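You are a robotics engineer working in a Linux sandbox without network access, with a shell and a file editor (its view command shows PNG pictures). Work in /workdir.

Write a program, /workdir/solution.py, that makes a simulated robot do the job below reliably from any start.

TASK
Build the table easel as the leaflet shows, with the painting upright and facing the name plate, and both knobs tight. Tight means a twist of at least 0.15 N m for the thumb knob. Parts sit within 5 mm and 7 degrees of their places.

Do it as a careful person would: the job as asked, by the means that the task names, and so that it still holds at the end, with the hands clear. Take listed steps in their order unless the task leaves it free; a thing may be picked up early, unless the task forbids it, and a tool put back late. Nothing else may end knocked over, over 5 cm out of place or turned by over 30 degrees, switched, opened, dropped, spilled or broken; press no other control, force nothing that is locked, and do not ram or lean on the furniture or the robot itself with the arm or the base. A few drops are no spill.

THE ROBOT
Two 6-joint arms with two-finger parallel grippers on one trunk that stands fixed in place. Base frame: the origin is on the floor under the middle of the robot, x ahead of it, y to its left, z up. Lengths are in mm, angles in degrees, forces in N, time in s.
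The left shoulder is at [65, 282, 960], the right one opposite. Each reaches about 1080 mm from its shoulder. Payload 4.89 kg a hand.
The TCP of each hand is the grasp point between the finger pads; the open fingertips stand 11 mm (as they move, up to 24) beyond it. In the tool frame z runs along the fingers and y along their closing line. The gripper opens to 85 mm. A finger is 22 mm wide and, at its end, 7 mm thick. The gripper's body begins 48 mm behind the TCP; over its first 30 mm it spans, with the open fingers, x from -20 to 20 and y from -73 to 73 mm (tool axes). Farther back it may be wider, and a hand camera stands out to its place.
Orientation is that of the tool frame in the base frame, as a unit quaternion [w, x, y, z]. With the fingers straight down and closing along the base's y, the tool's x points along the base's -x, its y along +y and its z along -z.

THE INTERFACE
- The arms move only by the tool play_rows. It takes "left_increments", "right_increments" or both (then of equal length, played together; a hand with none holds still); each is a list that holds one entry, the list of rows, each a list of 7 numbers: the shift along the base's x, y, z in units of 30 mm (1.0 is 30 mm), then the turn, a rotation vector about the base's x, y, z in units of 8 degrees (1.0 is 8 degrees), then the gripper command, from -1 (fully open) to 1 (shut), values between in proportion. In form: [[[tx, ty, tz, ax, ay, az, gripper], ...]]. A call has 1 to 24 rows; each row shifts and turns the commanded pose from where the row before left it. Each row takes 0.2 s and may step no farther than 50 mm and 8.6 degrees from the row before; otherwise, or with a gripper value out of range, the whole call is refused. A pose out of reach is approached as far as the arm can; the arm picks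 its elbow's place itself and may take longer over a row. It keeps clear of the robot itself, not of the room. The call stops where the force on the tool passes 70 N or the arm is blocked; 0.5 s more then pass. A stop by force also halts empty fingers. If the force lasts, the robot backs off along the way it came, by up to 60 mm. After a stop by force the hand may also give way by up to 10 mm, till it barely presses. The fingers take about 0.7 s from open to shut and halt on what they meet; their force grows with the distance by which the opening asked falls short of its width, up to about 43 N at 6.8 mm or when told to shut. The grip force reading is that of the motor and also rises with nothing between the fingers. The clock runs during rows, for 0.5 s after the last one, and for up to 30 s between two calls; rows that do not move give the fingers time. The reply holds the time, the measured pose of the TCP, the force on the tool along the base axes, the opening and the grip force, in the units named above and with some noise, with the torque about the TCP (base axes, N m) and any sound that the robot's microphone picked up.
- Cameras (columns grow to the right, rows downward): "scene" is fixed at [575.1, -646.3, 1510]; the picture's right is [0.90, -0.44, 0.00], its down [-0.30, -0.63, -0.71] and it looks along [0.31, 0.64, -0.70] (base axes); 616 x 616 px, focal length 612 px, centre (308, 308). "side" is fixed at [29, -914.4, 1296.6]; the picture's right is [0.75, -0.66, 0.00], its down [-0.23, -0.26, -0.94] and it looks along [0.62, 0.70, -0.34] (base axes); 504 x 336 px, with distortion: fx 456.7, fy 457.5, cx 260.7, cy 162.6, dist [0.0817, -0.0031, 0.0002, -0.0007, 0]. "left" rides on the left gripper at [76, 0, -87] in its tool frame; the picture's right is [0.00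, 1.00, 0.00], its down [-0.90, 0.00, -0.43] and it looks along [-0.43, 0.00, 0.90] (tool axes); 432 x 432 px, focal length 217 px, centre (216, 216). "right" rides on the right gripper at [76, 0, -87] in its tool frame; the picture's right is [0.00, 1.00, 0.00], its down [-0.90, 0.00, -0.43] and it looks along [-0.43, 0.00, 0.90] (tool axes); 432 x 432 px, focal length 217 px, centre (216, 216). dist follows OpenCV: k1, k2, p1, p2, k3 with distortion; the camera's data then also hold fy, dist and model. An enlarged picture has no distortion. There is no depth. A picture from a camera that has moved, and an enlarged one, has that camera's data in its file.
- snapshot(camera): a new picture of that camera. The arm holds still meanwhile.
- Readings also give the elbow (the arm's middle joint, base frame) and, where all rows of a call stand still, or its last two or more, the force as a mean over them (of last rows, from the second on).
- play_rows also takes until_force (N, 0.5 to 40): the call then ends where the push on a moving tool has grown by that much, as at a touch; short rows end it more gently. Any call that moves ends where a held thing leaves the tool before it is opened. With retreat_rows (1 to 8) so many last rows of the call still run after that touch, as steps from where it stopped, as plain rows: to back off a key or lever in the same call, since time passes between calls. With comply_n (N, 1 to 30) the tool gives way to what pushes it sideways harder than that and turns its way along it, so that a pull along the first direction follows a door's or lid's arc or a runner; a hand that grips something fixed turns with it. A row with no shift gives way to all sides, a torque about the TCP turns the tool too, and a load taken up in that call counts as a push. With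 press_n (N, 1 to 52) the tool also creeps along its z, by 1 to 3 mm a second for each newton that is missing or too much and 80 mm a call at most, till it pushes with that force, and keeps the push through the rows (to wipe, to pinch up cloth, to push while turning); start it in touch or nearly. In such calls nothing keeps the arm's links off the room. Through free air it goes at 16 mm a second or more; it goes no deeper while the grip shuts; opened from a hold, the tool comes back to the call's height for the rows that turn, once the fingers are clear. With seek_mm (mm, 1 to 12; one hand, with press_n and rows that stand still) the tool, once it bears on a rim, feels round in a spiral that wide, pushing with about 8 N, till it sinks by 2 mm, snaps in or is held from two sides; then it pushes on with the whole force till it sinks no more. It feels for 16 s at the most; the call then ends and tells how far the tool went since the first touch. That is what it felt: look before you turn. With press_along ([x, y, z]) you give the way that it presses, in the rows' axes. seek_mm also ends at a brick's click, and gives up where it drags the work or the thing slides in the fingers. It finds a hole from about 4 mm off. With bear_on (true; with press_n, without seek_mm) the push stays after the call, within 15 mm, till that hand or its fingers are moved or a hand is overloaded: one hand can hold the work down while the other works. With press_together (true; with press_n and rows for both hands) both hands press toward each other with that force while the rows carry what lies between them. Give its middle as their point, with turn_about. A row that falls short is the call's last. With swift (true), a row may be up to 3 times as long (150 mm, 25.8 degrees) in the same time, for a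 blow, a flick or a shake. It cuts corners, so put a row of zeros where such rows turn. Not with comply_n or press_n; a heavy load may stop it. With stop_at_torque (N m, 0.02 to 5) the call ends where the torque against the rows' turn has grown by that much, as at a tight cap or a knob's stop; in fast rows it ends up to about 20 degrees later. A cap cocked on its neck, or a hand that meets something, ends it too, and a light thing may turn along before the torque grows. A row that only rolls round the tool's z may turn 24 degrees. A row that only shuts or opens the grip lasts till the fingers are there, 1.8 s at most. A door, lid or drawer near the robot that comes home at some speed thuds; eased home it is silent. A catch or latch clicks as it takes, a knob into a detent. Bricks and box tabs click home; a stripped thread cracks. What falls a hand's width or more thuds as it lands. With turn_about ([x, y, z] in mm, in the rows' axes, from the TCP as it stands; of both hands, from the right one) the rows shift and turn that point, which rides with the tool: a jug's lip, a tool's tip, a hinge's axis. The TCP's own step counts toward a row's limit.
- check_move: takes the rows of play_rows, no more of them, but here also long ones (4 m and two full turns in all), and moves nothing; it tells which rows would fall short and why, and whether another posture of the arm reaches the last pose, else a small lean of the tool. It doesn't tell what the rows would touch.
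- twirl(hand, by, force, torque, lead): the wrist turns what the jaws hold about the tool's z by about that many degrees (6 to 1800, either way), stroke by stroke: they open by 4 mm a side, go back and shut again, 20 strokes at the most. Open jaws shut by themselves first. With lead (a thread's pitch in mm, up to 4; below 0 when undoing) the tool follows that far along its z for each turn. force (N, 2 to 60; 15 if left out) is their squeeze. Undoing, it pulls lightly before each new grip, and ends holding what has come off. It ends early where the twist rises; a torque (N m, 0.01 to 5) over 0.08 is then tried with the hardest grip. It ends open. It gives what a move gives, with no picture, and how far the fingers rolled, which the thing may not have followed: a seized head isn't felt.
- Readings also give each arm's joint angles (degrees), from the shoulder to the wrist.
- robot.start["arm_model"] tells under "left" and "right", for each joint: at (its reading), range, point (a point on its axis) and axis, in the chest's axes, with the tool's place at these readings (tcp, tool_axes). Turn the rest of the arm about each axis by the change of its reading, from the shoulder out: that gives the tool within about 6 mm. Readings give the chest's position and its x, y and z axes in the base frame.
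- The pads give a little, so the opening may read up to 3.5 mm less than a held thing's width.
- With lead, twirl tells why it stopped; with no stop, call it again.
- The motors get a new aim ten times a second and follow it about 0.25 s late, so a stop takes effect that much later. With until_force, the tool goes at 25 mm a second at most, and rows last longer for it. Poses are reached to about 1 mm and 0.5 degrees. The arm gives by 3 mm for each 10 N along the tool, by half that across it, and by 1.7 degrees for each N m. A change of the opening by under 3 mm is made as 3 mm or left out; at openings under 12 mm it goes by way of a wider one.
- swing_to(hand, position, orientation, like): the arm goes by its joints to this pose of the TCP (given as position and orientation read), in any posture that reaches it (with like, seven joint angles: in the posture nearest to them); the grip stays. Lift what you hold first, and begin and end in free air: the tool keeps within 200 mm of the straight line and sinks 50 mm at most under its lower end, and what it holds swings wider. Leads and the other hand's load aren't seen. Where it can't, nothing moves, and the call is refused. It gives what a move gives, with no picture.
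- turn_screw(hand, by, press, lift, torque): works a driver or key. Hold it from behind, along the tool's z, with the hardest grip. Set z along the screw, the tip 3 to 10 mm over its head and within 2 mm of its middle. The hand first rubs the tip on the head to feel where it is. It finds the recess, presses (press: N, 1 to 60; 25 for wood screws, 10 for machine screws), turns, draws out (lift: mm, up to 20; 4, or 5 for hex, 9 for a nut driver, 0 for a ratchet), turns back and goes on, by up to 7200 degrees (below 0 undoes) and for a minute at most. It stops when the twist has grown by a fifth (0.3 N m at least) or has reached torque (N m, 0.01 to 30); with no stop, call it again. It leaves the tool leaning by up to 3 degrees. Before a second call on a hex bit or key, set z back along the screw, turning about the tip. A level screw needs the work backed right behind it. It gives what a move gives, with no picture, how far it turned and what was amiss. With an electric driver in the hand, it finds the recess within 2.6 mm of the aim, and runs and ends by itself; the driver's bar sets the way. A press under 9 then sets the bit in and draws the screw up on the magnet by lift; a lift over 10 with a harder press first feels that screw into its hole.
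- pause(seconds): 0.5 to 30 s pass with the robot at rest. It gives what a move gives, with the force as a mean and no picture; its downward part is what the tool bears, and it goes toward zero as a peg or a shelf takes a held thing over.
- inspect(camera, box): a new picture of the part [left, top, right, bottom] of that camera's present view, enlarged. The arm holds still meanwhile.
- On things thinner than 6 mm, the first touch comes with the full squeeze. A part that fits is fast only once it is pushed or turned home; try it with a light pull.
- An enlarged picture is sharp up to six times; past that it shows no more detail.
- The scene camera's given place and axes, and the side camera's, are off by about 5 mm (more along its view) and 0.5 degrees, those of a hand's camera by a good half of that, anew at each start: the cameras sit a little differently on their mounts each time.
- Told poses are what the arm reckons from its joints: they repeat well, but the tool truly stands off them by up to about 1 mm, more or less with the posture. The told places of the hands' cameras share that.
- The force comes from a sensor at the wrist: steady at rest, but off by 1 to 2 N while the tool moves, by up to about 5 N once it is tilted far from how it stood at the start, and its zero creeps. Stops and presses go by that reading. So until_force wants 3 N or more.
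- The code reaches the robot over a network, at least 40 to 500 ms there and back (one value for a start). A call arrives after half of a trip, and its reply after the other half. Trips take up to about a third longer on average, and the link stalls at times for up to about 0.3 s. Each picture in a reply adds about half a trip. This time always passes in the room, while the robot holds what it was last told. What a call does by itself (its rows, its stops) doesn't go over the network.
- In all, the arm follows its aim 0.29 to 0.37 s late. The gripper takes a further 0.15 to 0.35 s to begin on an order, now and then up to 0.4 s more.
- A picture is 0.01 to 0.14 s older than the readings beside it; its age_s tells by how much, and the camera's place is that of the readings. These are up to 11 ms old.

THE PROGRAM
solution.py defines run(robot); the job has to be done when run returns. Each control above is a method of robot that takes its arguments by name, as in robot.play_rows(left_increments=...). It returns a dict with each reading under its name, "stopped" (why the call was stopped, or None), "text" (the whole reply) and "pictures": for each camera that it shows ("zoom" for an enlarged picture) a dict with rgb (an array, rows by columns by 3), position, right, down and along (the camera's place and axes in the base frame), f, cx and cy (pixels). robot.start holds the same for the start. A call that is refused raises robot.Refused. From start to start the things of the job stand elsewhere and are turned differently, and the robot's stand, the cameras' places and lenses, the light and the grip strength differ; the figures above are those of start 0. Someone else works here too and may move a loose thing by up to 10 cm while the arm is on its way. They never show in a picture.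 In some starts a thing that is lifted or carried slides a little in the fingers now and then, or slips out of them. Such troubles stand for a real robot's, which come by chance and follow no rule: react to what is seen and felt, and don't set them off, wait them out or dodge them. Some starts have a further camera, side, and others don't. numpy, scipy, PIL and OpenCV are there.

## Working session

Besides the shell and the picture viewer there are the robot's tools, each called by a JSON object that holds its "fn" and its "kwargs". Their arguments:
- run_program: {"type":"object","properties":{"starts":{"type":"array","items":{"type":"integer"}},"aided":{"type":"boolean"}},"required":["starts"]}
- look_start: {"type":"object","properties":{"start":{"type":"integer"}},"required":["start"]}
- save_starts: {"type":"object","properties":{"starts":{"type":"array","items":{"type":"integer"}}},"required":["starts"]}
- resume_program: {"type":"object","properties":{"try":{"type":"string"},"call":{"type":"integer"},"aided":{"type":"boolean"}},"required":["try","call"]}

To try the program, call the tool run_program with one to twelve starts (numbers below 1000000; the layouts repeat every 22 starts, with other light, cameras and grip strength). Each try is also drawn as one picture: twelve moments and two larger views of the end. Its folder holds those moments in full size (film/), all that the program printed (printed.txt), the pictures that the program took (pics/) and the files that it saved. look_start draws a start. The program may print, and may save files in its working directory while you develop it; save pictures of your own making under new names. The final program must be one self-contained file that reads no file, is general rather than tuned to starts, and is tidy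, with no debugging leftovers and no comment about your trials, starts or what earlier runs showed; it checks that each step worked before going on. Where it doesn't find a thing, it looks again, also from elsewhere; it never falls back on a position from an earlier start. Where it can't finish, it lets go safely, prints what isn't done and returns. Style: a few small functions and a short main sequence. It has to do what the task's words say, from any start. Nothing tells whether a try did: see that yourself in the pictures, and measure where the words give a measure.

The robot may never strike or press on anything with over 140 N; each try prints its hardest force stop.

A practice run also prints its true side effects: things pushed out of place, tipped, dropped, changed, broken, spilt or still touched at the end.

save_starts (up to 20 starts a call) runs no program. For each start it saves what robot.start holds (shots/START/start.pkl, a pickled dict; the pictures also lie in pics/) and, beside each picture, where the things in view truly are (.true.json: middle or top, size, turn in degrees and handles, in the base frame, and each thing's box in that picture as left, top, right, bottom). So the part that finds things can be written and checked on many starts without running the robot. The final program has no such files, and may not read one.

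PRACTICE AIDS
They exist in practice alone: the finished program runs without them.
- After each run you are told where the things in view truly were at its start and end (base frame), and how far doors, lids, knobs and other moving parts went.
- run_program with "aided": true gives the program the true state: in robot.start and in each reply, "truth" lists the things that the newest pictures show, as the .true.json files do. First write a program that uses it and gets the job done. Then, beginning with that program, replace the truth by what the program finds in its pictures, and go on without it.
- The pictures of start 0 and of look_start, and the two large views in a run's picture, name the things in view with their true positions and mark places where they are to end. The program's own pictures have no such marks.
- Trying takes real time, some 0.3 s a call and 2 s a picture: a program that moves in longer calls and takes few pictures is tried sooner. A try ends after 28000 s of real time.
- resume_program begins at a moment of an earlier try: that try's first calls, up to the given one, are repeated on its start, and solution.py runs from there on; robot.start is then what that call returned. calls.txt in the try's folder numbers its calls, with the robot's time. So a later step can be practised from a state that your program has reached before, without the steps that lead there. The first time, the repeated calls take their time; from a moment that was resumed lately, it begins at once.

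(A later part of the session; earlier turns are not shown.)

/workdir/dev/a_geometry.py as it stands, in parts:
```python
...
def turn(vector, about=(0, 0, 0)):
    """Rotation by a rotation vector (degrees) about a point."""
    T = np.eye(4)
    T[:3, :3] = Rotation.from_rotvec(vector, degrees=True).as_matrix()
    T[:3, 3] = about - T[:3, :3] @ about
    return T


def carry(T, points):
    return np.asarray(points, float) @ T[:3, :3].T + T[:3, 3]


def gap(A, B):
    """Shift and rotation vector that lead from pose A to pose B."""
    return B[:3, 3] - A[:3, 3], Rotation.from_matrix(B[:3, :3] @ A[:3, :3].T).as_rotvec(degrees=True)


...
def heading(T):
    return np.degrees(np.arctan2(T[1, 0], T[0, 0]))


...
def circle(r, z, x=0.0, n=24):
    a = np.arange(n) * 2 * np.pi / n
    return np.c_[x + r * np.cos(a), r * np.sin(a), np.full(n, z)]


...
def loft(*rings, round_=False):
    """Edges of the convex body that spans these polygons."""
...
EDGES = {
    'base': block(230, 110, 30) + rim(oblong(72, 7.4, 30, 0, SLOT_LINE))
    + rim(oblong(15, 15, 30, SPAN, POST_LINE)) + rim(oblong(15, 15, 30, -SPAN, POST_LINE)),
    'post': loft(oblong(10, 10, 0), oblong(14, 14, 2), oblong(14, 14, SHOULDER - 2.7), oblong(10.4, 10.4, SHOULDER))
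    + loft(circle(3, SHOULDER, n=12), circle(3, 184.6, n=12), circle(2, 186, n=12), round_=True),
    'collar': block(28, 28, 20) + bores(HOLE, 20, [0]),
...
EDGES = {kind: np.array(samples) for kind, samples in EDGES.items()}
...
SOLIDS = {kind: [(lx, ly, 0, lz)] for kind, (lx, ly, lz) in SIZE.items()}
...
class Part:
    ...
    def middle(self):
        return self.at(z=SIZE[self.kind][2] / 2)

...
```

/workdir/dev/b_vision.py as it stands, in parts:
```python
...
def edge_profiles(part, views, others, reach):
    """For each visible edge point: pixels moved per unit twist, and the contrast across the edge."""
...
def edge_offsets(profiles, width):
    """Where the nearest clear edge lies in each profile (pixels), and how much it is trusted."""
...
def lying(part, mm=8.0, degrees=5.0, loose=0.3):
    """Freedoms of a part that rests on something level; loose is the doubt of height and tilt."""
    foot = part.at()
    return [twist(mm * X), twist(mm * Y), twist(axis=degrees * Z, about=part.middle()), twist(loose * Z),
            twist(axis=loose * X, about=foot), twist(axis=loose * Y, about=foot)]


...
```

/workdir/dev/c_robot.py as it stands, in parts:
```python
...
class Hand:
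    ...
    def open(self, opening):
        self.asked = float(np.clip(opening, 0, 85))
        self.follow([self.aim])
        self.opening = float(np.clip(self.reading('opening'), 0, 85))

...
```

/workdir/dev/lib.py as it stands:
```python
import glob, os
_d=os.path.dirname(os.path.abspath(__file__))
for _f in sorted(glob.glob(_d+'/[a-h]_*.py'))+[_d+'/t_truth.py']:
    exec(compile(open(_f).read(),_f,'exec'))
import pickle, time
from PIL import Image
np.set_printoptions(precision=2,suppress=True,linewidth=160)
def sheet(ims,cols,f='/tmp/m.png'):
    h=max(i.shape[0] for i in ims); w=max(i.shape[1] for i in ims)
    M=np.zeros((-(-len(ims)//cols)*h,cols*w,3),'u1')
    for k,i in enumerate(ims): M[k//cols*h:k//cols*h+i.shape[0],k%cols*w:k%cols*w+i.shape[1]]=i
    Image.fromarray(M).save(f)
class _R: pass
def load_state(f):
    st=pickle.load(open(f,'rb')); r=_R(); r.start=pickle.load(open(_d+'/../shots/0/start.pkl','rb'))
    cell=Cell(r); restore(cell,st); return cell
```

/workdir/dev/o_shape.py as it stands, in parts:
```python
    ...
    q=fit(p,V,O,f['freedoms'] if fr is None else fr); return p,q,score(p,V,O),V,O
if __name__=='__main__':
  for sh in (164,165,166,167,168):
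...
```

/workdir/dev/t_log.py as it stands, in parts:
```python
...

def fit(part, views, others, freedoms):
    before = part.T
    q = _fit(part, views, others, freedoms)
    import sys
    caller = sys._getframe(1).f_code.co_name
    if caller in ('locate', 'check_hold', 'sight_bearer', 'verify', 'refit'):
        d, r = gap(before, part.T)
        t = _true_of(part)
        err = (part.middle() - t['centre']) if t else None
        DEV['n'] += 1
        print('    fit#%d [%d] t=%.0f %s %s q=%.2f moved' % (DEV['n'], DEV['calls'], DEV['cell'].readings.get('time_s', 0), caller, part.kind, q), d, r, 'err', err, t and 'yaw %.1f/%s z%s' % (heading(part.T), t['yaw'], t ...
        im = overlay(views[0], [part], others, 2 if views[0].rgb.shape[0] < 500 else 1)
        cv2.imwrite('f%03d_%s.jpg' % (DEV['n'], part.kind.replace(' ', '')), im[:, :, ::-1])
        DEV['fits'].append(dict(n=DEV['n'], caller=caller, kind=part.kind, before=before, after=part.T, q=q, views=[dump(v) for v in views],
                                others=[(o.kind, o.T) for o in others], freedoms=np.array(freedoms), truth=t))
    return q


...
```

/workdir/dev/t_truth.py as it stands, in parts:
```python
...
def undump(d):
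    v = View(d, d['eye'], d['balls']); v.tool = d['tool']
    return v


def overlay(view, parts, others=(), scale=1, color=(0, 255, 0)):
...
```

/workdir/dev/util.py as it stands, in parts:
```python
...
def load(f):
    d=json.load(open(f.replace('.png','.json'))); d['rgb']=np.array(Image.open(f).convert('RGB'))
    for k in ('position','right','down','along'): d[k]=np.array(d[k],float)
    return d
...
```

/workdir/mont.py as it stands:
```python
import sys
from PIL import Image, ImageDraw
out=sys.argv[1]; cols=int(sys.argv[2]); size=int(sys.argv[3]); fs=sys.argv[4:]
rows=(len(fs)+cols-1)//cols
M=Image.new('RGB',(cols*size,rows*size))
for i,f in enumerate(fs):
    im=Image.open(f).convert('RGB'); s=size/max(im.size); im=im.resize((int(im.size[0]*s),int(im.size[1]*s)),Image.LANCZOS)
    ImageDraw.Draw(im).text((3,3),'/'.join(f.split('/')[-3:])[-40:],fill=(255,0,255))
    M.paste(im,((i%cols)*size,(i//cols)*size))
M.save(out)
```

{"fn": "resume_program", "kwargs": {"try": "009_start0", "call": 179, "aided": true}}

```text
start 0: the program ran to its end; ended at 682 s after 133 calls; force stops 0; side effects: easel label is still touched; picture: runs/013_start0/film.png
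truly, at the start (base frame, mm): easel base middle [882.0, 116.0, 755.0], turned 172.0 degrees; easel post middle [880.0, 378.0, 839.0], turned -78.0 degrees; collar middle [870.0, 474.0, 750.0], turned -88.0 degrees; easel post middle [903.0, 271.0, 839.0], turned -78.0 degrees; collar middle [1027.0, 270.0, 750.0], turned 158.0 degrees; easel ledge middle [695.0, 127.0, 749.0], turned -77.0 degrees; panel painting middle [789.0, -150.0, 791.0], turned -114.0 degrees; clamp bar middle [676.0, 407.0, 748.0], turned 75.0 degrees; top rail middle [805.0, -345.0, 746.0], turned 9.0 degrees; sun crest middle [892.0, 325.0, 787.0], turned -78.0 degrees; stamped name plate middle [725.0, -122.0, 765.0], turned -114.0 degrees; thumb knob middle [937.0, -51.0, 750.0], turned -79.0 degrees; thumb knob middle [633.0, -197.0, 750.0], turned -1.0 degrees; post block middle [892.0, 325.0, 753.0], turned -78.0 degrees; panel block middle [757.0, -136.0, 749.0], turned -114.0 degrees
truly, at the end (base frame, mm): easel base middle [719.0, 101.0, 755.0], turned 127.0 degrees; easel post middle [661.0, 167.0, 839.0], turned -143.0 degrees; collar middle [661.0, 168.0, 780.0], turned -144.0 degrees; easel post middle [766.0, 27.0, 839.0], turned -144.0 degrees; collar middle [766.0, 26.0, 780.0], turned -144.0 degrees; easel ledge middle [713.0, 97.0, 799.0], turned 127.0 degrees; panel painting middle [713.0, 97.0, 841.0], turned 127.0 degrees; clamp bar middle [713.0, 97.0, 885.0], turned -53.0 degrees; top rail middle [712.0, 96.0, 918.0], turned -53.0 degrees; sun crest middle [711.0, 96.0, 945.0], turned 128.0 degrees; stamped name plate middle [748.0, 123.0, 790.0], turned 127.0 degrees; thumb knob middle [843.0, 285.0, 750.0], turned 90.0 degrees; thumb knob middle [766.0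, 27.0, 934.0], turned -64.0 degrees; post block middle [892.0, 325.0, 753.0], turned -78.0 degrees; panel block middle [757.0, -136.0, 749.0], turned -114.0 degrees
631 locate crest q=0.71 moved [-0.39  0.58  0.  ] [-0.01  0.01  0.08] err [-0.85  0.55  1.78] yaw 127.8/128.0 z[915.0, 976.0]
== state crest call 273 t 630.9
plate left lean 40 yaw 0
    fit#20 [275] t=634 locate plate q=0.99 moved [-0.24 -0.06  0.15] [ 0.02  0.   -0.23] err [-0.24 -0.06  0.15] yaw -114.2/-114.0 z[748.0, 782.0]
      [276] off aim [-0.68 -0.28  0.06] [0.09 0.18 0.43] rest 1 {} F [-1.0, 0.6, 2.2]
      [277] off aim [-0.58 -0.18 -0.44] [-0.04  0.09  0.4 ] rest 1 {'until_force': 8} F [-1.4, 0.1, 2.2]
    fit#21 [283] t=649 sight_bearer base q=0.87 moved [ 0.7  -0.99  0.32] [-0.15  0.16  0.26] err [ 0.08 -0.07  0.11] yaw 126.7/127.0 z[740.0, 770.0]
    fit#22 [284] t=649 check_hold plate q=0.99 moved [0.51 0.03 0.87] [ 3.62 -4.99  0.  ] err [-1.28 -0.55  1.21] yaw 126.7/127.0 z[792.0, 826.0]
      [287] stop: stopped in row 4 (left hand): the force on the tool changed by as much F [-5.6, -1.0, 0.7] M [0.07, -0.48, 0.29] op 69.9
plate stands 10.4 above its seat
      [290] stop: stopped in row 3 (left hand): the force on the tool changed by as much F [-6.0, -0.8, 1.3] M [0.08, -0.53, 0.35] op 69.9
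plate stands 10.5 above its seat
      [293] stop: stopped in row 4 (left hand): the force on the tool changed by as much F [-6.6, -0.6, 1.5] M [0.03, -0.54, 0.36] op 69.9
plate stands 10.2 above its seat
      [296] stop: stopped in row 4 (left hand): the force on the tool changed by as much F [-6.0, -1.4, 1.7] M [0.17, -0.52, 0.31] op 69.9
plate stands 10.7 above its seat
      [299] stop: stopped in row 4 (left hand): the force on the tool changed by as much F [-5.5, -1.2, 0.9] M [0.14, -0.47, 0.27] op 69.9
plate stands 10.4 above its seat
      [302] stop: stopped in row 4 (left hand): the force on the tool changed by as much F [-5.4, -1.7, 1.1] M [0.19, -0.45, 0.23] op 69.9
      [302] off aim [ 0.03 -0.53  0.  ] [0.17 0.43 0.25] rest 0 {'until_force': 8} F [-5.4, -1.7, 1.1]
plate stands 10.6 above its seat
      [305] stop: stopped in row 4 (left hand): the force on the tool changed by as much F [-5.4, -0.9, 0.9] M [0.06, -0.34, 0.29] op 69.9
plate stands 10.1 above its seat
      [308] stop: stopped in row 4 (left hand): the force on the tool changed by as much F [-6.1, -1.9, 1.9] M [0.2, -0.42, 0.24] op 69.9
plate stands 10.8 above its seat
      [311] stop: stopped in row 4 (left hand): the force on the tool changed by as much F [-5.4, -0.7, 0.9] M [0.09, -0.53, 0.32] op 69.9
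plate stands 10.5 above its seat
TROUBLE the plate does not go in
```

```bash
cd /workdir/runs/013_start0; head -n -26 printed.txt | cut -c1-400; python /workdir/mont.py /tmp/m.png 5 330 f0*.jpg
```

```text
rail right lean 0 yaw 180
      [182] off aim [ 0.9  -0.1   5.86] [-0.11 -0.01 -0.05] rest 2 {} F [0.0, -0.2, 0.1]
    fit#1 [184] t=319 locate rail q=0.96 moved [ 0.38 -0.12 -0.01] [ 0.01 -0.09 -0.19] err [ 0.37 -0.12 -0.01] yaw 8.8/9.0 z[740.0, 752.0]
    fit#2 [190] t=330 sight_bearer post q=0.83 moved [ 2.32 -1.78  0.41] [-0.51  0.02  0.28] err [ 1.87 -0.39  0.4 ] yaw -143.6/-144.0 z[746.0, 932.0]
    fit#3 [192] t=332 sight_bearer post q=0.93 moved [ 2.88 -0.56  0.14] [-0.26  0.1  -0.76] err [ 0.48 -0.74  0.14] yaw -143.6/-144.0 z[746.0, 932.0]
    fit#4 [193] t=332 check_hold rail q=0.92 moved [ 0.85  0.51 -0.72] [-0.4  -0.29  0.01] err [1.51 0.5  0.32] yaw -54.3/-54.0 z[993.0, 1006.0]
      [196] stop: stopped in row 9 (right hand): the force on the tool changed by as muc F [-0.7, -0.4, 1.1] M [0.07, -0.1, 0.01] op 25.9
      [196] off aim [-0.44  0.34 -0.  ] [-0.25 -0.5   0.1 ] rest 0 {'until_force': 8} F [-0.7, -0.4, 1.1]
rail stands 0.2 above its seat
    fit#5 [200] t=341 locate rail q=0.90 moved [ 0.03 -0.04 -0.03] [0.02 0.02 0.01] err [ 1.53  0.17 -0.08] yaw -53.9/-54.0 z[912.0, 924.0]
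== state rail call 200 t 341.0
    fit#6 [202] t=345 locate knob q=0.80 moved [0.67 0.06 0.  ] [-0.01  0.   -0.54] err [0.67 0.06 0.  ] yaw -79.5/-79.0 z[740.0, 760.0]
    fit#7 [208] t=352 check_hold knob q=0.45 moved [ 4.42  1.67 -1.45] [ 0.4  -2.2   0.01] err [ 5.21  0.64 -1.94] yaw -79.1/-79.0 z[770.0, 790.0]
      [210] stop: stopped in row 5 (right hand): the force on the tool changed by as muc F [-0.2, 0.4, 2.0] M [-0.08, -0.05, -0.01] op 26.7
knob 1 right lean 0 yaw 90
    fit#8 [214] t=360 locate knob q=0.84 moved [-3.8  -1.16 -0.02] [-0.   -0.01  0.52] err [ 1.2  -0.16 -0.02] yaw -78.5/-79.0 z[740.0, 760.0]
    fit#9 [220] t=370 sight_bearer post q=0.90 moved [ 0.79 -0.81  0.07] [ 0.01 -0.04  0.28] err [2.61 0.52 0.07] yaw -143.3/-144.0 z[746.0, 932.0]
    fit#10 [221] t=370 check_hold knob q=0.70 moved [ 1.84 -0.84 -1.02] [-0.59 -0.39  0.  ] err [ 3.42 -1.13 -1.29] yaw -143.6/-144.0 z[954.0, 974.0]
      [224] stop: stopped in row 5 (right hand): the force on the tool changed by as muc F [0.0, -0.3, 1.4] M [0.05, -0.02, 0.0] op 26.7
      [224] off aim [0.2  0.68 0.  ] [ 0.18 -0.4   0.12] rest 0 {'until_force': 8} F [0.0, -0.3, 1.4]
knob 1 stands 7.5 above its seat
      [225] stop: the grip shut on nothing F [-0.2, 0.3, 0.5] M [-0.02, -0.05, 0.0] op 0.0
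      [225] heard: ['heard: thud']
time_s: 394.1
left_position: [439.5, 400.8, 1056.6]
left_orientation: [-0.001, 0.0, 1.0, 0.0]
left_force: [-0.7, -0.2, 0.1]
left_mean force: [-0.77, 0.02, 0.11]
left_moment: [0.0, -0.07, 0.0]
left_opening: 35.9
left_finger_force: 0.0
left_joint angles: [-17.7, -17.9, 0.0, 117.5, 99.6, 90.1, -17.8]
left_elbow: [-62.1, 374.0, 1364.0]
right_position: [661.9, 168.6, 957.3]
right_orientation: [-0.002, -0.548, 0.836, 0.004]
right_force: [-0.2, 0.3, 0.5]
right_mean force: [-0.02, 0.17, 0.69]
right_moment: [-0.02, -0.05, 0.0]
right_opening: 0.0
right_finger_force: 35.0
right_joint angles: [35.0, 53.1, 0.0, 39.2, 92.1, 89.5, -31.5]
right_elbow: [334.2, -219.0, 1214.9]
chest position: [-0.1, -0.0, 960.2]
chest axes: [[1.0, 0.0, 0.0], [0.0, 1.0, 0.0], [0.0, 0.0, 1.0]]
heard: thud
fingers rolled: 60.0
strokes: 1
stopped: the grip shut on nothing
      [226] stop: the jaws are shut, and hold nothing F [0.2, 0.3, 0.6] M [-0.02, 0.01, 0.0] op 0.0
time_s: 396.3
left_position: [439.5, 400.8, 1056.6]
left_orientation: [-0.001, 0.0, 1.0, 0.0]
left_force: [-0.5, 0.0, 0.1]
left_mean force: [-0.72, 0.06, 0.07]
left_moment: [-0.02, -0.06, -0.01]
left_opening: 35.9
left_finger_force: 0.1
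left_joint angles: [-17.7, -17.9, 0.0, 117.5, 99.6, 90.1, -17.8]
left_elbow: [-62.1, 374.0, 1364.0]
right_position: [661.9, 168.5, 957.3]
right_orientation: [-0.002, -0.548, 0.836, 0.004]
right_force: [0.2, 0.3, 0.6]
right_mean force: [-0.04, 0.15, 0.7]
right_moment: [-0.02, 0.01, 0.0]
right_opening: 0.0
right_finger_force: 34.6
right_joint angles: [35.0, 53.1, 0.0, 39.2, 92.1, 89.5, -31.5]
right_elbow: [334.2, -219.0, 1214.9]
chest position: [-0.1, -0.0, 960.2]
chest axes: [[1.0, 0.0, 0.0], [0.0, 1.0, 0.0], [0.0, 0.0, 1.0]]
fingers rolled: 0.0
strokes: 0
stopped: the jaws are shut, and hold nothing
      [227] stop: the jaws are shut, and hold nothing F [-0.2, 0.1, 0.7] M [0.0, -0.04, 0.0] op 0.0
time_s: 398.5
left_position: [439.5, 400.8, 1056.6]
left_orientation: [-0.001, 0.0, 1.0, 0.0]
left_force: [-0.9, -0.2, -0.1]
left_mean force: [-0.73, -0.01, 0.09]
left_moment: [0.01, -0.12, -0.01]
left_opening: 35.9
left_finger_force: 0.0
left_joint angles: [-17.7, -17.9, 0.0, 117.5, 99.6, 90.1, -17.8]
left_elbow: [-62.1, 374.0, 1364.0]
right_position: [661.9, 168.6, 957.3]
right_orientation: [-0.002, -0.548, 0.836, 0.004]
right_force: [-0.2, 0.1, 0.7]
right_mean force: [-0.05, 0.14, 0.68]
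right_moment: [0.0, -0.04, 0.0]
right_opening: 0.0
right_finger_force: 34.3
right_joint angles: [35.0, 53.1, 0.0, 39.2, 92.1, 89.5, -31.5]
right_elbow: [334.2, -219.0, 1214.9]
chest position: [-0.1, -0.0, 960.2]
chest axes: [[1.0, 0.0, 0.0], [0.0, 1.0, 0.0], [0.0, 0.0, 1.0]]
fingers rolled: 0.0
strokes: 0
stopped: the jaws are shut, and hold nothing
      [228] stop: the jaws are shut, and hold nothing F [0.0, 0.1, 0.5] M [0.02, -0.02, 0.0] op 0.0
time_s: 400.6
left_position: [439.6, 400.8, 1056.6]
left_orientation: [-0.001, 0.0, 1.0, 0.0]
left_force: [-0.7, -0.1, 0.0]
left_mean force: [-0.78, -0.06, 0.05]
left_moment: [0.0, -0.08, -0.01]
left_opening: 35.9
left_finger_force: 0.0
left_joint angles: [-17.7, -17.9, 0.0, 117.5, 99.6, 90.1, -17.8]
left_elbow: [-62.1, 374.0, 1364.0]
right_position: [661.9, 168.5, 957.3]
right_orientation: [-0.002, -0.548, 0.836, 0.004]
right_force: [0.0, 0.1, 0.5]
right_mean force: [-0.01, 0.12, 0.67]
right_moment: [0.02, -0.02, 0.0]
right_opening: 0.0
right_finger_force: 35.0
right_joint angles: [35.0, 53.1, 0.0, 39.2, 92.1, 89.5, -31.5]
right_elbow: [334.2, -219.0, 1214.9]
chest position: [-0.1, -0.0, 960.2]
chest axes: [[1.0, 0.0, 0.0], [0.0, 1.0, 0.0], [0.0, 0.0, 1.0]]
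fingers rolled: 0.0
strokes: 0
stopped: the jaws are shut, and hold nothing
      [232] off aim [ 0.41 -0.7   0.9 ] [ 0.15  0.04 -0.05] rest 1 {} F [0.1, 0.0, 0.2]
    fit#11 [233] t=410 locate knob q=0.16 moved [ 3.06 -2.55  0.01] [0.   0.01 0.07] err [-178.44 -117.06  187.9 ] yaw -23.4/90.0 z[740.0, 760.0]
== state knob 1 call 233 t 409.8
knob 2 left lean 0 yaw -150
      [235] off aim [-0.9  0.5 -3.5] [0.14 0.08 0.15] rest 2 {} F [-1.0, 0.7, -0.8]
    fit#12 [237] t=420 locate knob q=0.88 moved [-0.21 -0.41 -0.  ] [-0.01 -0.01  1.14] err [-0.22 -0.41 -0.  ] yaw 0.1/-1.0 z[740.0, 760.0]
    fit#13 [243] t=430 sight_bearer post q=0.89 moved [-1.    0.09  0.05] [-0.   -0.01 -0.15] err [-0.39 -0.27  0.05] yaw -143.8/-144.0 z[746.0, 932.0]
    fit#14 [244] t=430 check_hold knob q=0.68 moved [ 0.7  -0.52 -0.72] [-1.12 -0.87 -0.  ] err [-0.42 -0.4  -0.22] yaw -23.6/-25.0 z[953.0, 973.0]
      [247] stop: stopped in row 4 (left hand): the force on the tool changed by as much F [-0.8, -0.1, 1.4] M [-0.05, -0.16, 0.01] op 26.7
knob 2 stands 5.1 above its seat
time_s: 499.2
left_position: [767.5, 24.3, 957.0]
left_orientation: [-0.004, 0.999, 0.054, -0.001]
left_force: [-1.2, 0.3, -0.2]
left_mean force: [-1.21, 0.31, -0.04]
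left_moment: [-0.04, -0.16, 0.01]
left_opening: 39.2
left_finger_force: 0.1
left_joint angles: [19.8, 47.3, 0.0, 49.9, 96.8, 90.4, -154.0]
left_elbow: [351.0, 307.0, 1248.0]
right_position: [440.3, -399.9, 1060.5]
right_orientation: [0.0, 0.003, 1.0, -0.001]
right_force: [0.1, -0.2, 0.4]
right_mean force: [0.12, -0.27, 0.43]
right_moment: [0.04, 0.0, 0.0]
right_opening: 34.8
right_finger_force: 0.2
right_joint angles: [-17.5, -17.9, 0.0, 117.0, 99.1, 90.1, -17.2]
right_elbow: [-63.2, -374.1, 1364.1]
chest position: [-0.1, -0.0, 960.2]
chest axes: [[1.0, 0.0, 0.0], [0.0, 1.0, 0.0], [0.0, 0.0, 1.0]]
fingers rolled: 1020.0
strokes: 7
time_s: 562.4
left_position: [766.7, 23.7, 955.6]
left_orientation: [-0.003, 0.999, 0.053, 0.004]
left_force: [-1.0, 0.6, -0.1]
left_mean force: [-1.3, 0.62, -0.28]
left_moment: [-0.08, -0.14, 0.0]
left_opening: 39.2
left_finger_force: 0.0
left_joint angles: [19.9, 46.8, 0.0, 51.1, 98.2, 90.5, -153.9]
left_elbow: [349.0, 308.0, 1251.1]
right_position: [440.3, -399.9, 1060.5]
right_orientation: [0.0, 0.003, 1.0, -0.001]
right_force: [0.1, -0.1, 0.4]
right_mean force: [0.08, -0.19, 0.48]
right_moment: [0.02, 0.0, -0.02]
right_opening: 34.8
right_finger_force: 0.1
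right_joint angles: [-17.5, -17.9, 0.0, 117.0, 99.1, 90.1, -17.2]
right_elbow: [-63.2, -374.1, 1364.1]
chest position: [-0.1, -0.0, 960.2]
chest axes: [[1.0, 0.0, 0.0], [0.0, 1.0, 0.0], [0.0, 0.0, 1.0]]
fingers rolled: 900.0
strokes: 6
      [250] stop: the twist at the wrist rose to the torque asked for F [-1.4, 0.2, -0.2] M [-0.06, -0.19, -0.01] op 39.2
time_s: 598.6
left_position: [766.7, 25.1, 954.6]
left_orientation: [-0.002, 0.293, 0.956, 0.0]
left_force: [-1.4, 0.2, -0.2]
left_mean force: [-1.72, 0.37, -0.09]
left_moment: [-0.06, -0.19, -0.01]
left_opening: 39.2
left_finger_force: 0.0
left_joint angles: [19.7, 47.0, 0.0, 50.7, 97.5, 89.9, -14.3]
left_elbow: [349.9, 309.0, 1250.0]
right_position: [440.3, -399.9, 1060.5]
right_orientation: [0.0, 0.003, 1.0, -0.001]
right_force: [0.1, 0.0, 0.7]
right_mean force: [0.06, -0.11, 0.6]
right_moment: [0.02, -0.01, -0.02]
right_opening: 34.8
right_finger_force: 0.2
right_joint angles: [-17.5, -17.9, 0.0, 117.0, 99.1, 90.1, -17.2]
right_elbow: [-63.2, -374.1, 1364.1]
chest position: [-0.1, -0.0, 960.2]
chest axes: [[1.0, 0.0, 0.0], [0.0, 1.0, 0.0], [0.0, 0.0, 1.0]]
fingers rolled: 259.0
strokes: 4
stopped: the twist at the wrist rose to the torque asked for
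    fit#15 [254] t=602 locate knob q=0.74 moved [-1.43  1.67 -0.04] [-0.01  0.   -0.01] err [-1.17  0.68  1.44] yaw -4.1/-64.0 z[924.0, 944.0]
== state knob 2 call 254 t 602.5
crest left lean 0 yaw 0
    fit#16 [257] t=609 locate crest q=0.58 moved [-0.25 -0.29  0.05] [-0.    0.01 -0.16] err [-0.24 -0.29  0.55] yaw -78.2/-78.0 z[757.0, 818.0]
    fit#17 [265] t=623 sight_bearer rail q=0.95 moved [-3.77 -1.92  0.08] [0.   0.15 1.38] err [-1.22  0.25  0.  ] yaw -52.5/-52.0 z[912.0, 924.0]
    fit#18 [266] t=623 check_hold crest q=0.80 moved [-0.52  1.03 -4.33] [-0.25 -0.2  -0.03] err [-0.83  0.86  1.46] yaw 126.4/127.0 z[941.0, 1002.0]
      [269] stop: stopped in row 6 (left hand): the force on the tool changed by as much F [-1.7, 0.5, 1.4] M [-0.1, -0.25, 0.0] op 11.9
crest stands 1.5 above its seat
    fit#19 [273] t=631 locate crest q=0.71 moved [-0.39  0.58  0.  ] [-0.01  0.01  0.08] err [-0.85  0.55  1.78] yaw 127.8/128.0 z[915.0, 976.0]
== state crest call 273 t 630.9
```

View /tmp/m.png

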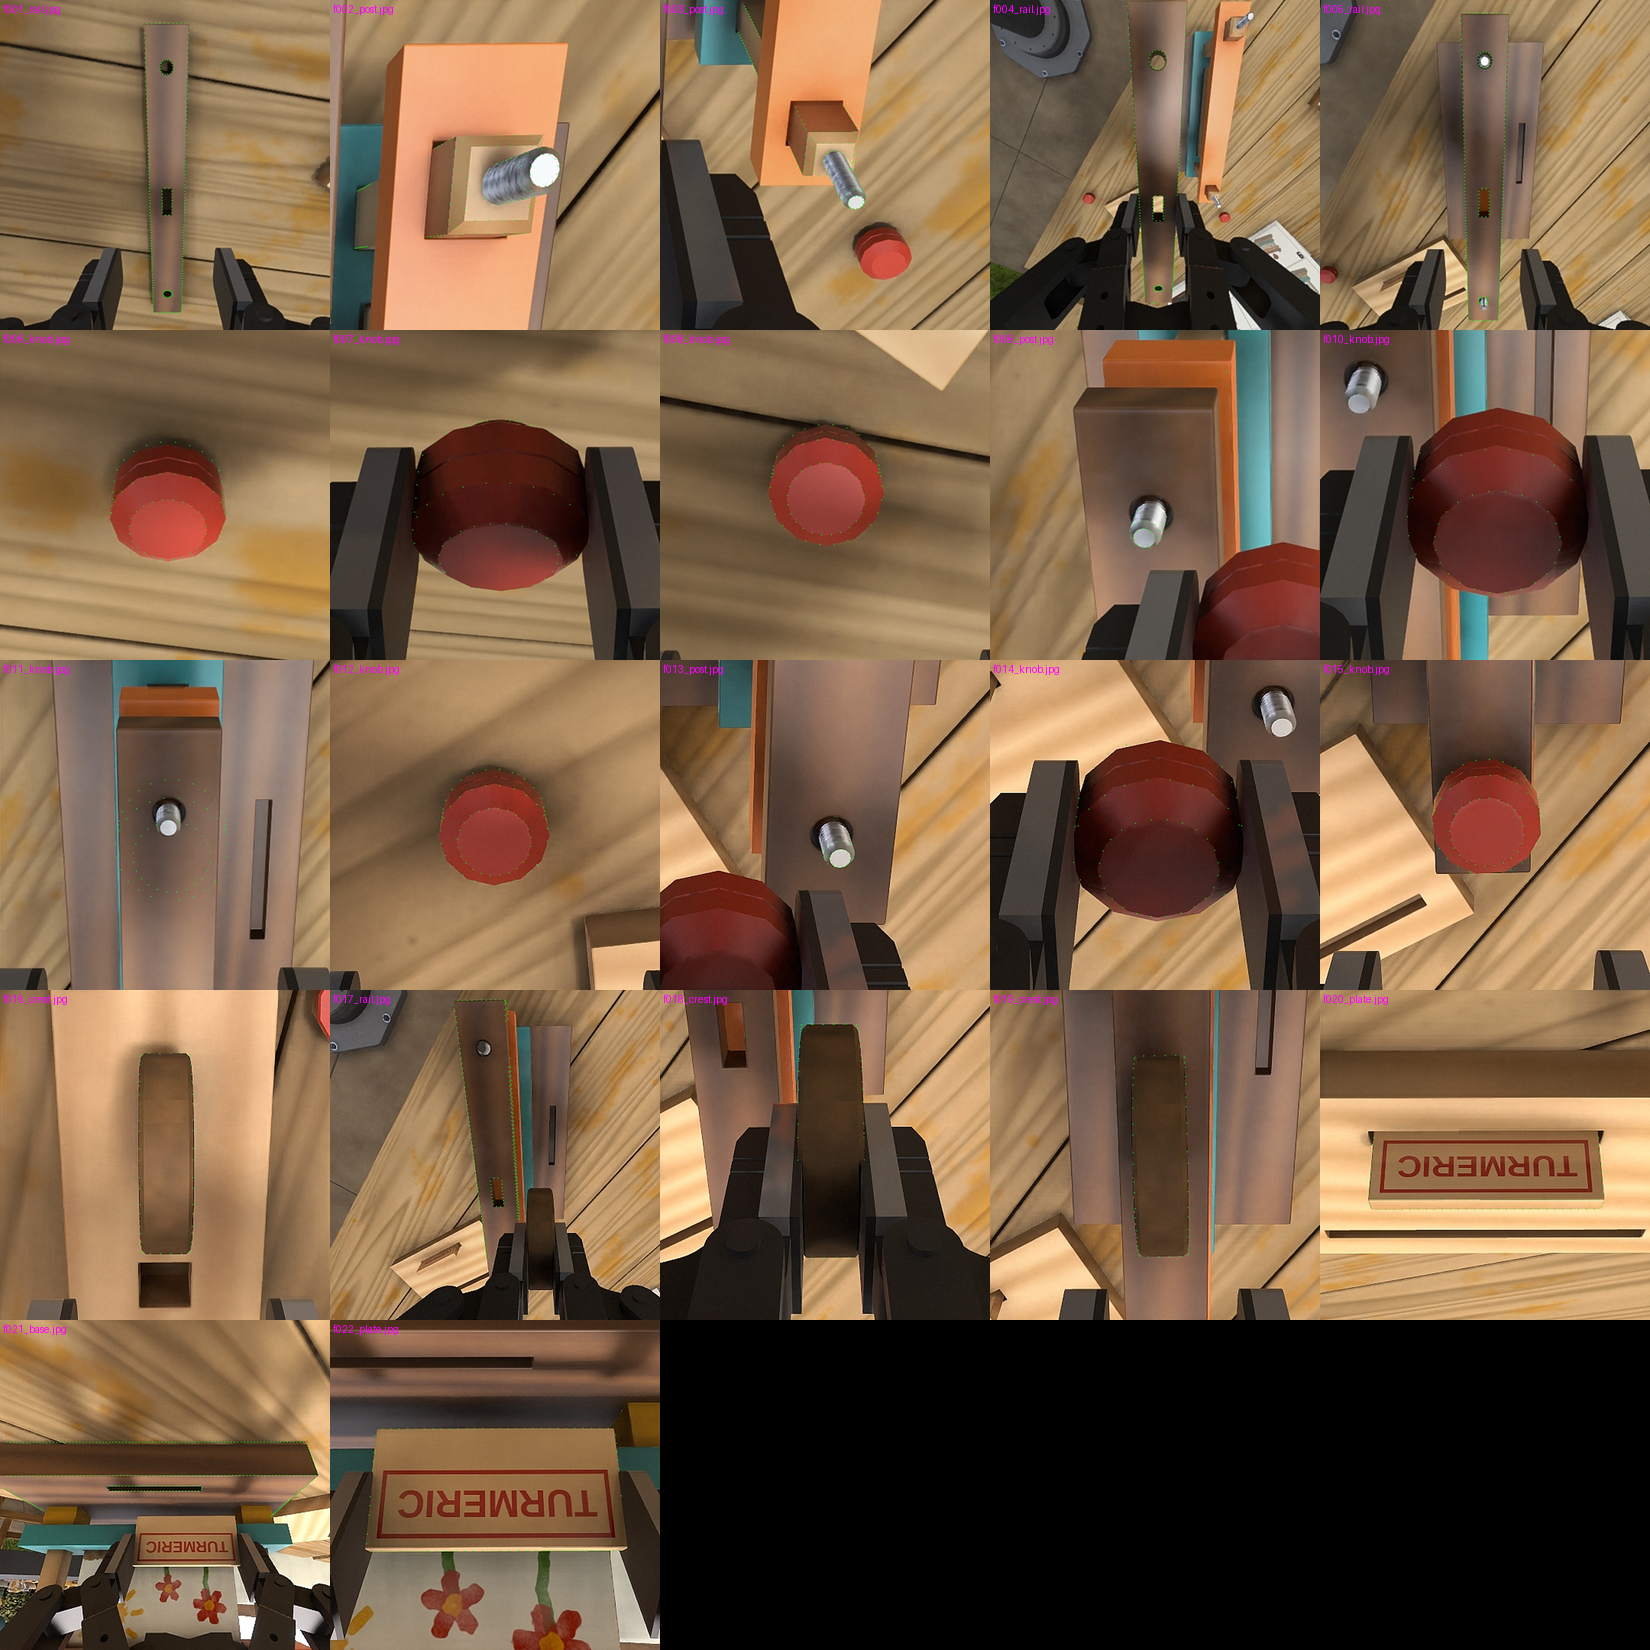

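```bash
cd /workdir/runs/013_start0; python /workdir/mont.py /tmp/m.png 2 860 f021* f022* f007* f010*; ls film
```

```text
00_310s.png
01_330s.png
02_348s.png
03_370s.png
04_394s.png
05_419s.png
06_499s.png
07_562s.png
08_599s.png
09_631s.png
10_664s.png
11_682s.png
```

View /tmp/m.png

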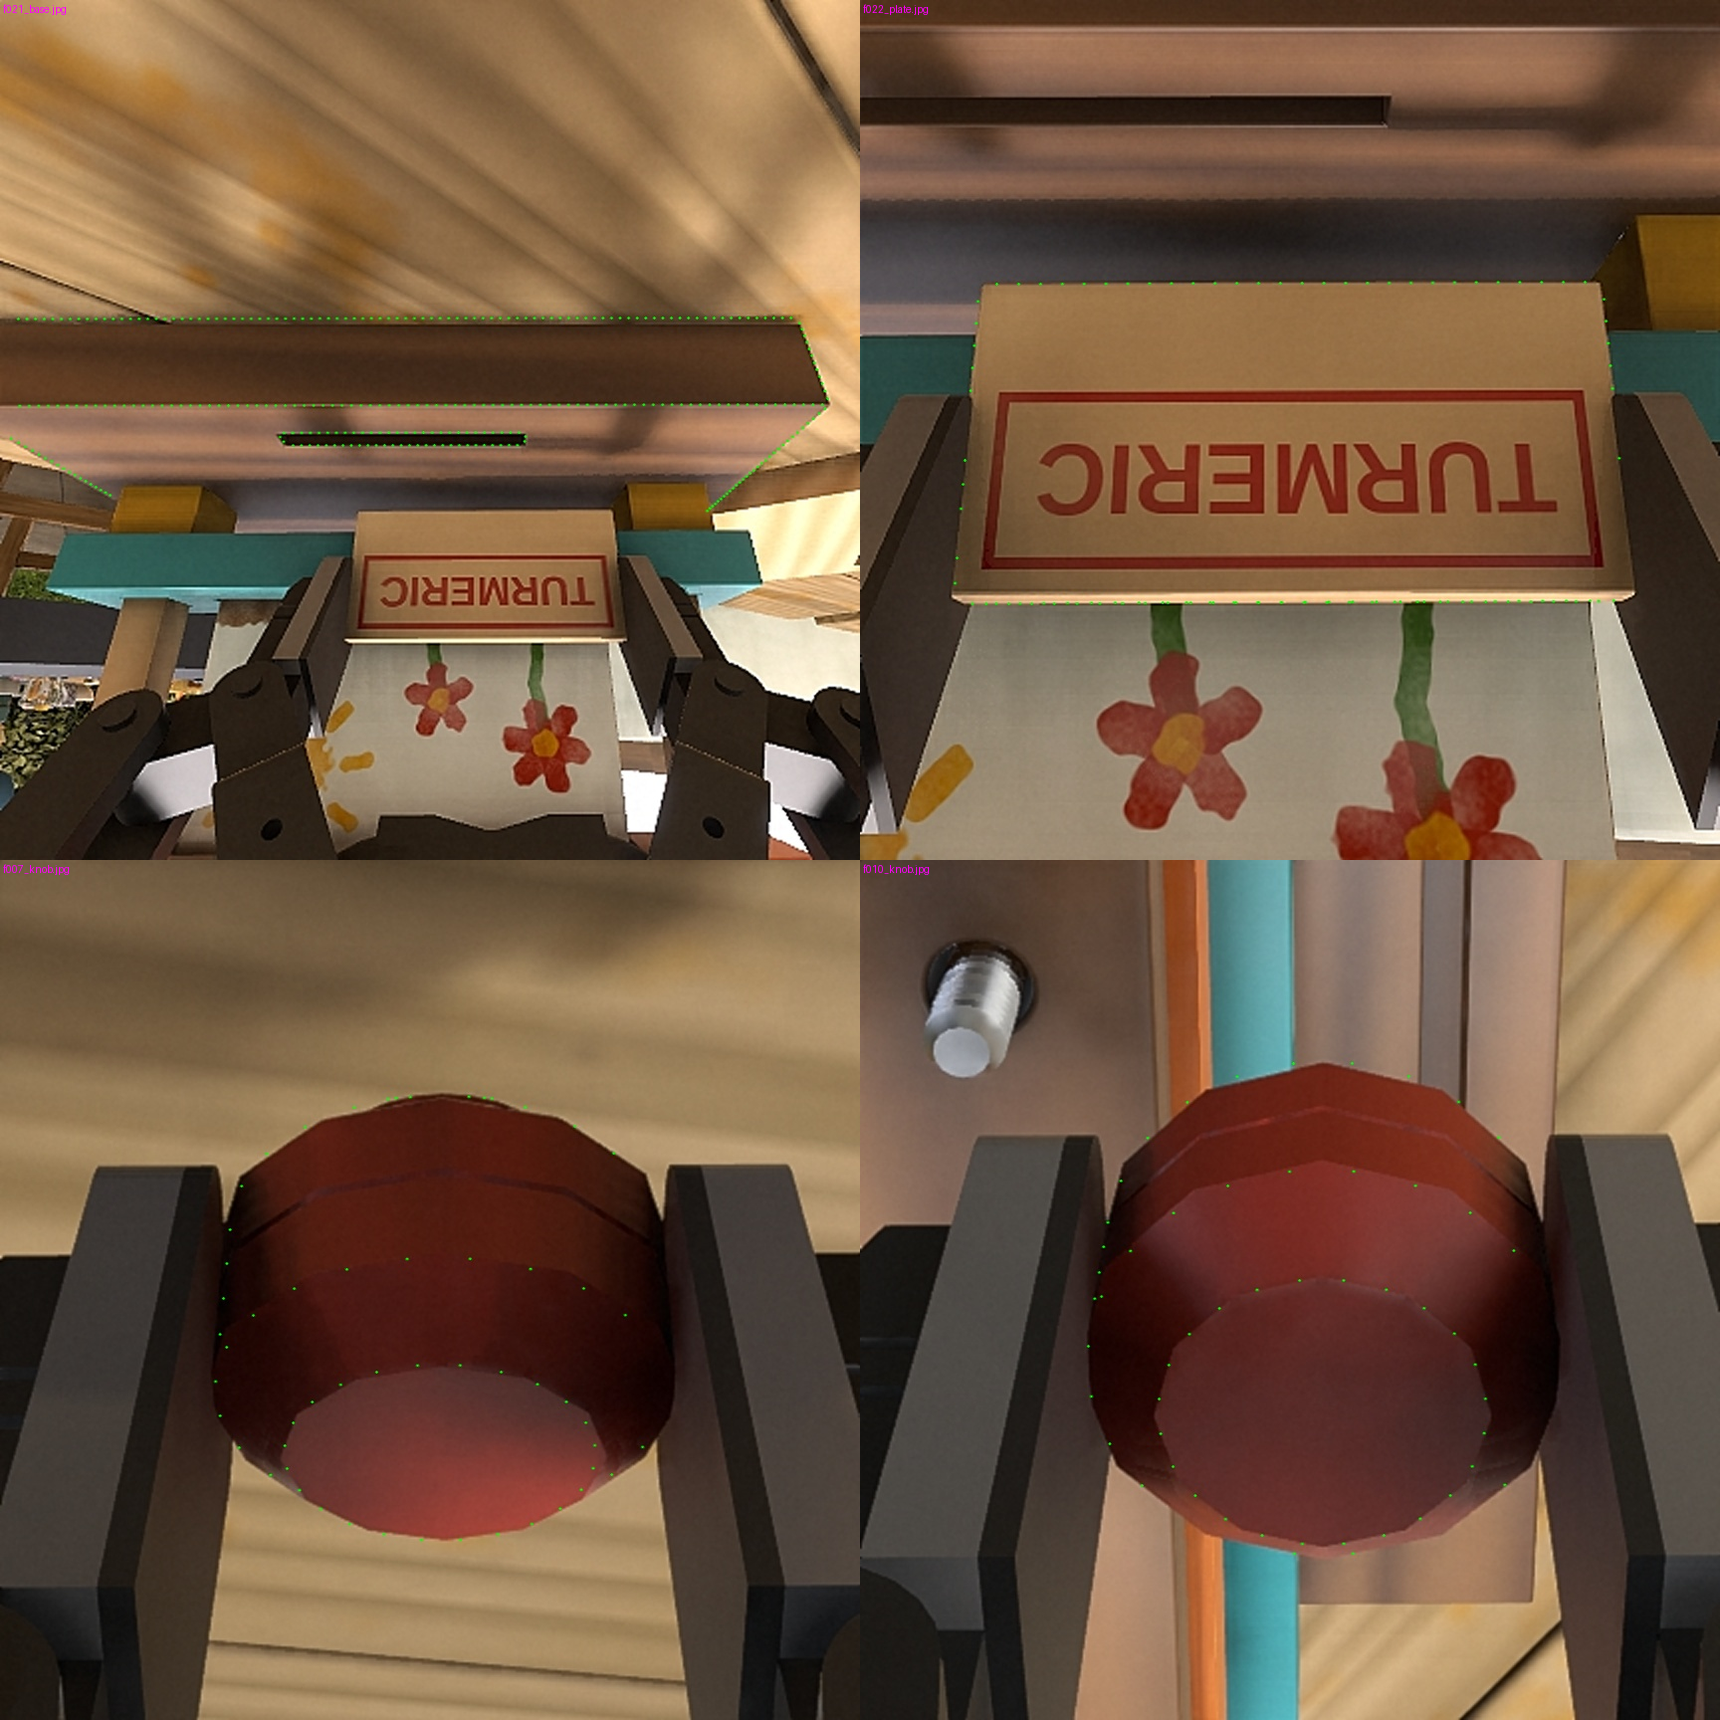

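```bash
cd /workdir/dev; cat > o_knob.py <<'EOF'
from lib import *
F={f['n']:f for f in pickle.load(open('../runs/013_start0/fits.pkl','rb'))}
def gon(r,z): return carry(turn(15*Z),circle(r,z,n=12))
def model(R,zl,zh,rt,rb):
    EDGES['knob']=np.array(loft(gon(R,zl),gon(R,zh),gon(rt,20),round_=True)+loft(circle(rb,0),circle(rb,zl),round_=True))
    SOLIDS['knob']=[(19,19,zl,zh),(26,7,zl,zh),(7,26,zl,zh),(11,11,0,20),(23,14,zl,zh),(14,23,zl,zh)]
def score(part,views,others):
    g,p=edge_profiles(part,views,others,9); o,t=edge_offsets(p,2.5); return t.mean()
def refit(n):
    f=F[n]; p=Part('knob',f['before']); V=[undump(v) for v in f['views']]; O=[Part(*o) for o in f['others']]
    fr=f['freedoms'].copy()
    if f['caller']=='check_hold': fr[0]*=.5; fr[1]*=.5; fr[2]*=.1; fr[5]*=8
    else: fr=lying(p,3,15)
    q=fit(p,V,O,fr); return p,q,score(p,V,O),V,O,f
if __name__=='__main__':
    x=np.array([13.8,4,16,8.6,9.0]); N=(6,7,8,10,12,14,15)
    def ev(x): model(*x); return np.mean([refit(n)[2] for n in N])
    best=ev(x); print(best)
    for step in (0.5,0.25,0.12):
      for it in range(2):
        for i in range(5):
            for s in (1,-1):
                y=x.copy(); y[i]+=s*step*(0.5 if i in (0,3) else 2)
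                e=ev(y)
                if e>best: best,x=e,y; break
      print(best,x)
    model(*x); ims=[]
    for n in N:
        p,q,s,V,O,f=refit(n); im=overlay(V[0],[p],O,1.3)
        print(n,'%.2f %.2f'%(q,s),*gap(f['before'],p.T),p.middle()-f['truth']['centre'],heading(p.T),f['truth']['yaw']); ims.append(im)
    sheet(ims,3)
EOF
python o_knob.py
```

```text
0.3519816039280365
0.5206523578250658 [13.55  5.   16.    9.1   9.  ]
0.5733359165308353 [13.55  6.   16.    9.1   9.  ]
0.5733359165308353 [13.55  6.   16.    9.1   9.  ]
6 0.67 0.50 [0.4  0.05 0.06] [-0.01  0.01  0.11] [0.4  0.05 0.06] -78.8916422413618 -79.0
7 0.62 0.44 [-1.87  0.84  1.91] [ 0.2   0.03 -0.5 ] [-0.69 -0.16  1.42] -79.60513883921256 -79.0
8 0.98 0.82 [-3.86 -1.2   0.02] [ -0.04   0.   -14.46] [ 1.14 -0.19  0.02] -93.46265980708273 -79.0
10 0.78 0.63 [0.49 1.17 1.62] [ 0.1  0.1 -0.2] [2.16 0.76 1.36] -143.83828531880238 -144.0
12 0.59 0.49 [-0.39 -0.2   0.02] [0.01 0.   0.88] [-0.39 -0.21  0.02] -0.121480134837409 -1.0
14 0.55 0.48 [-0.77  1.28  1.62] [-0.01  0.02  1.76] [-1.74  1.21  2.13] -21.887535709713386 -25.0
15 0.87 0.66 [-1.53  1.93 -0.05] [ 0.02  0.04 13.42] [-1.3   0.89  1.43] 9.338434453567048 -64.0
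```

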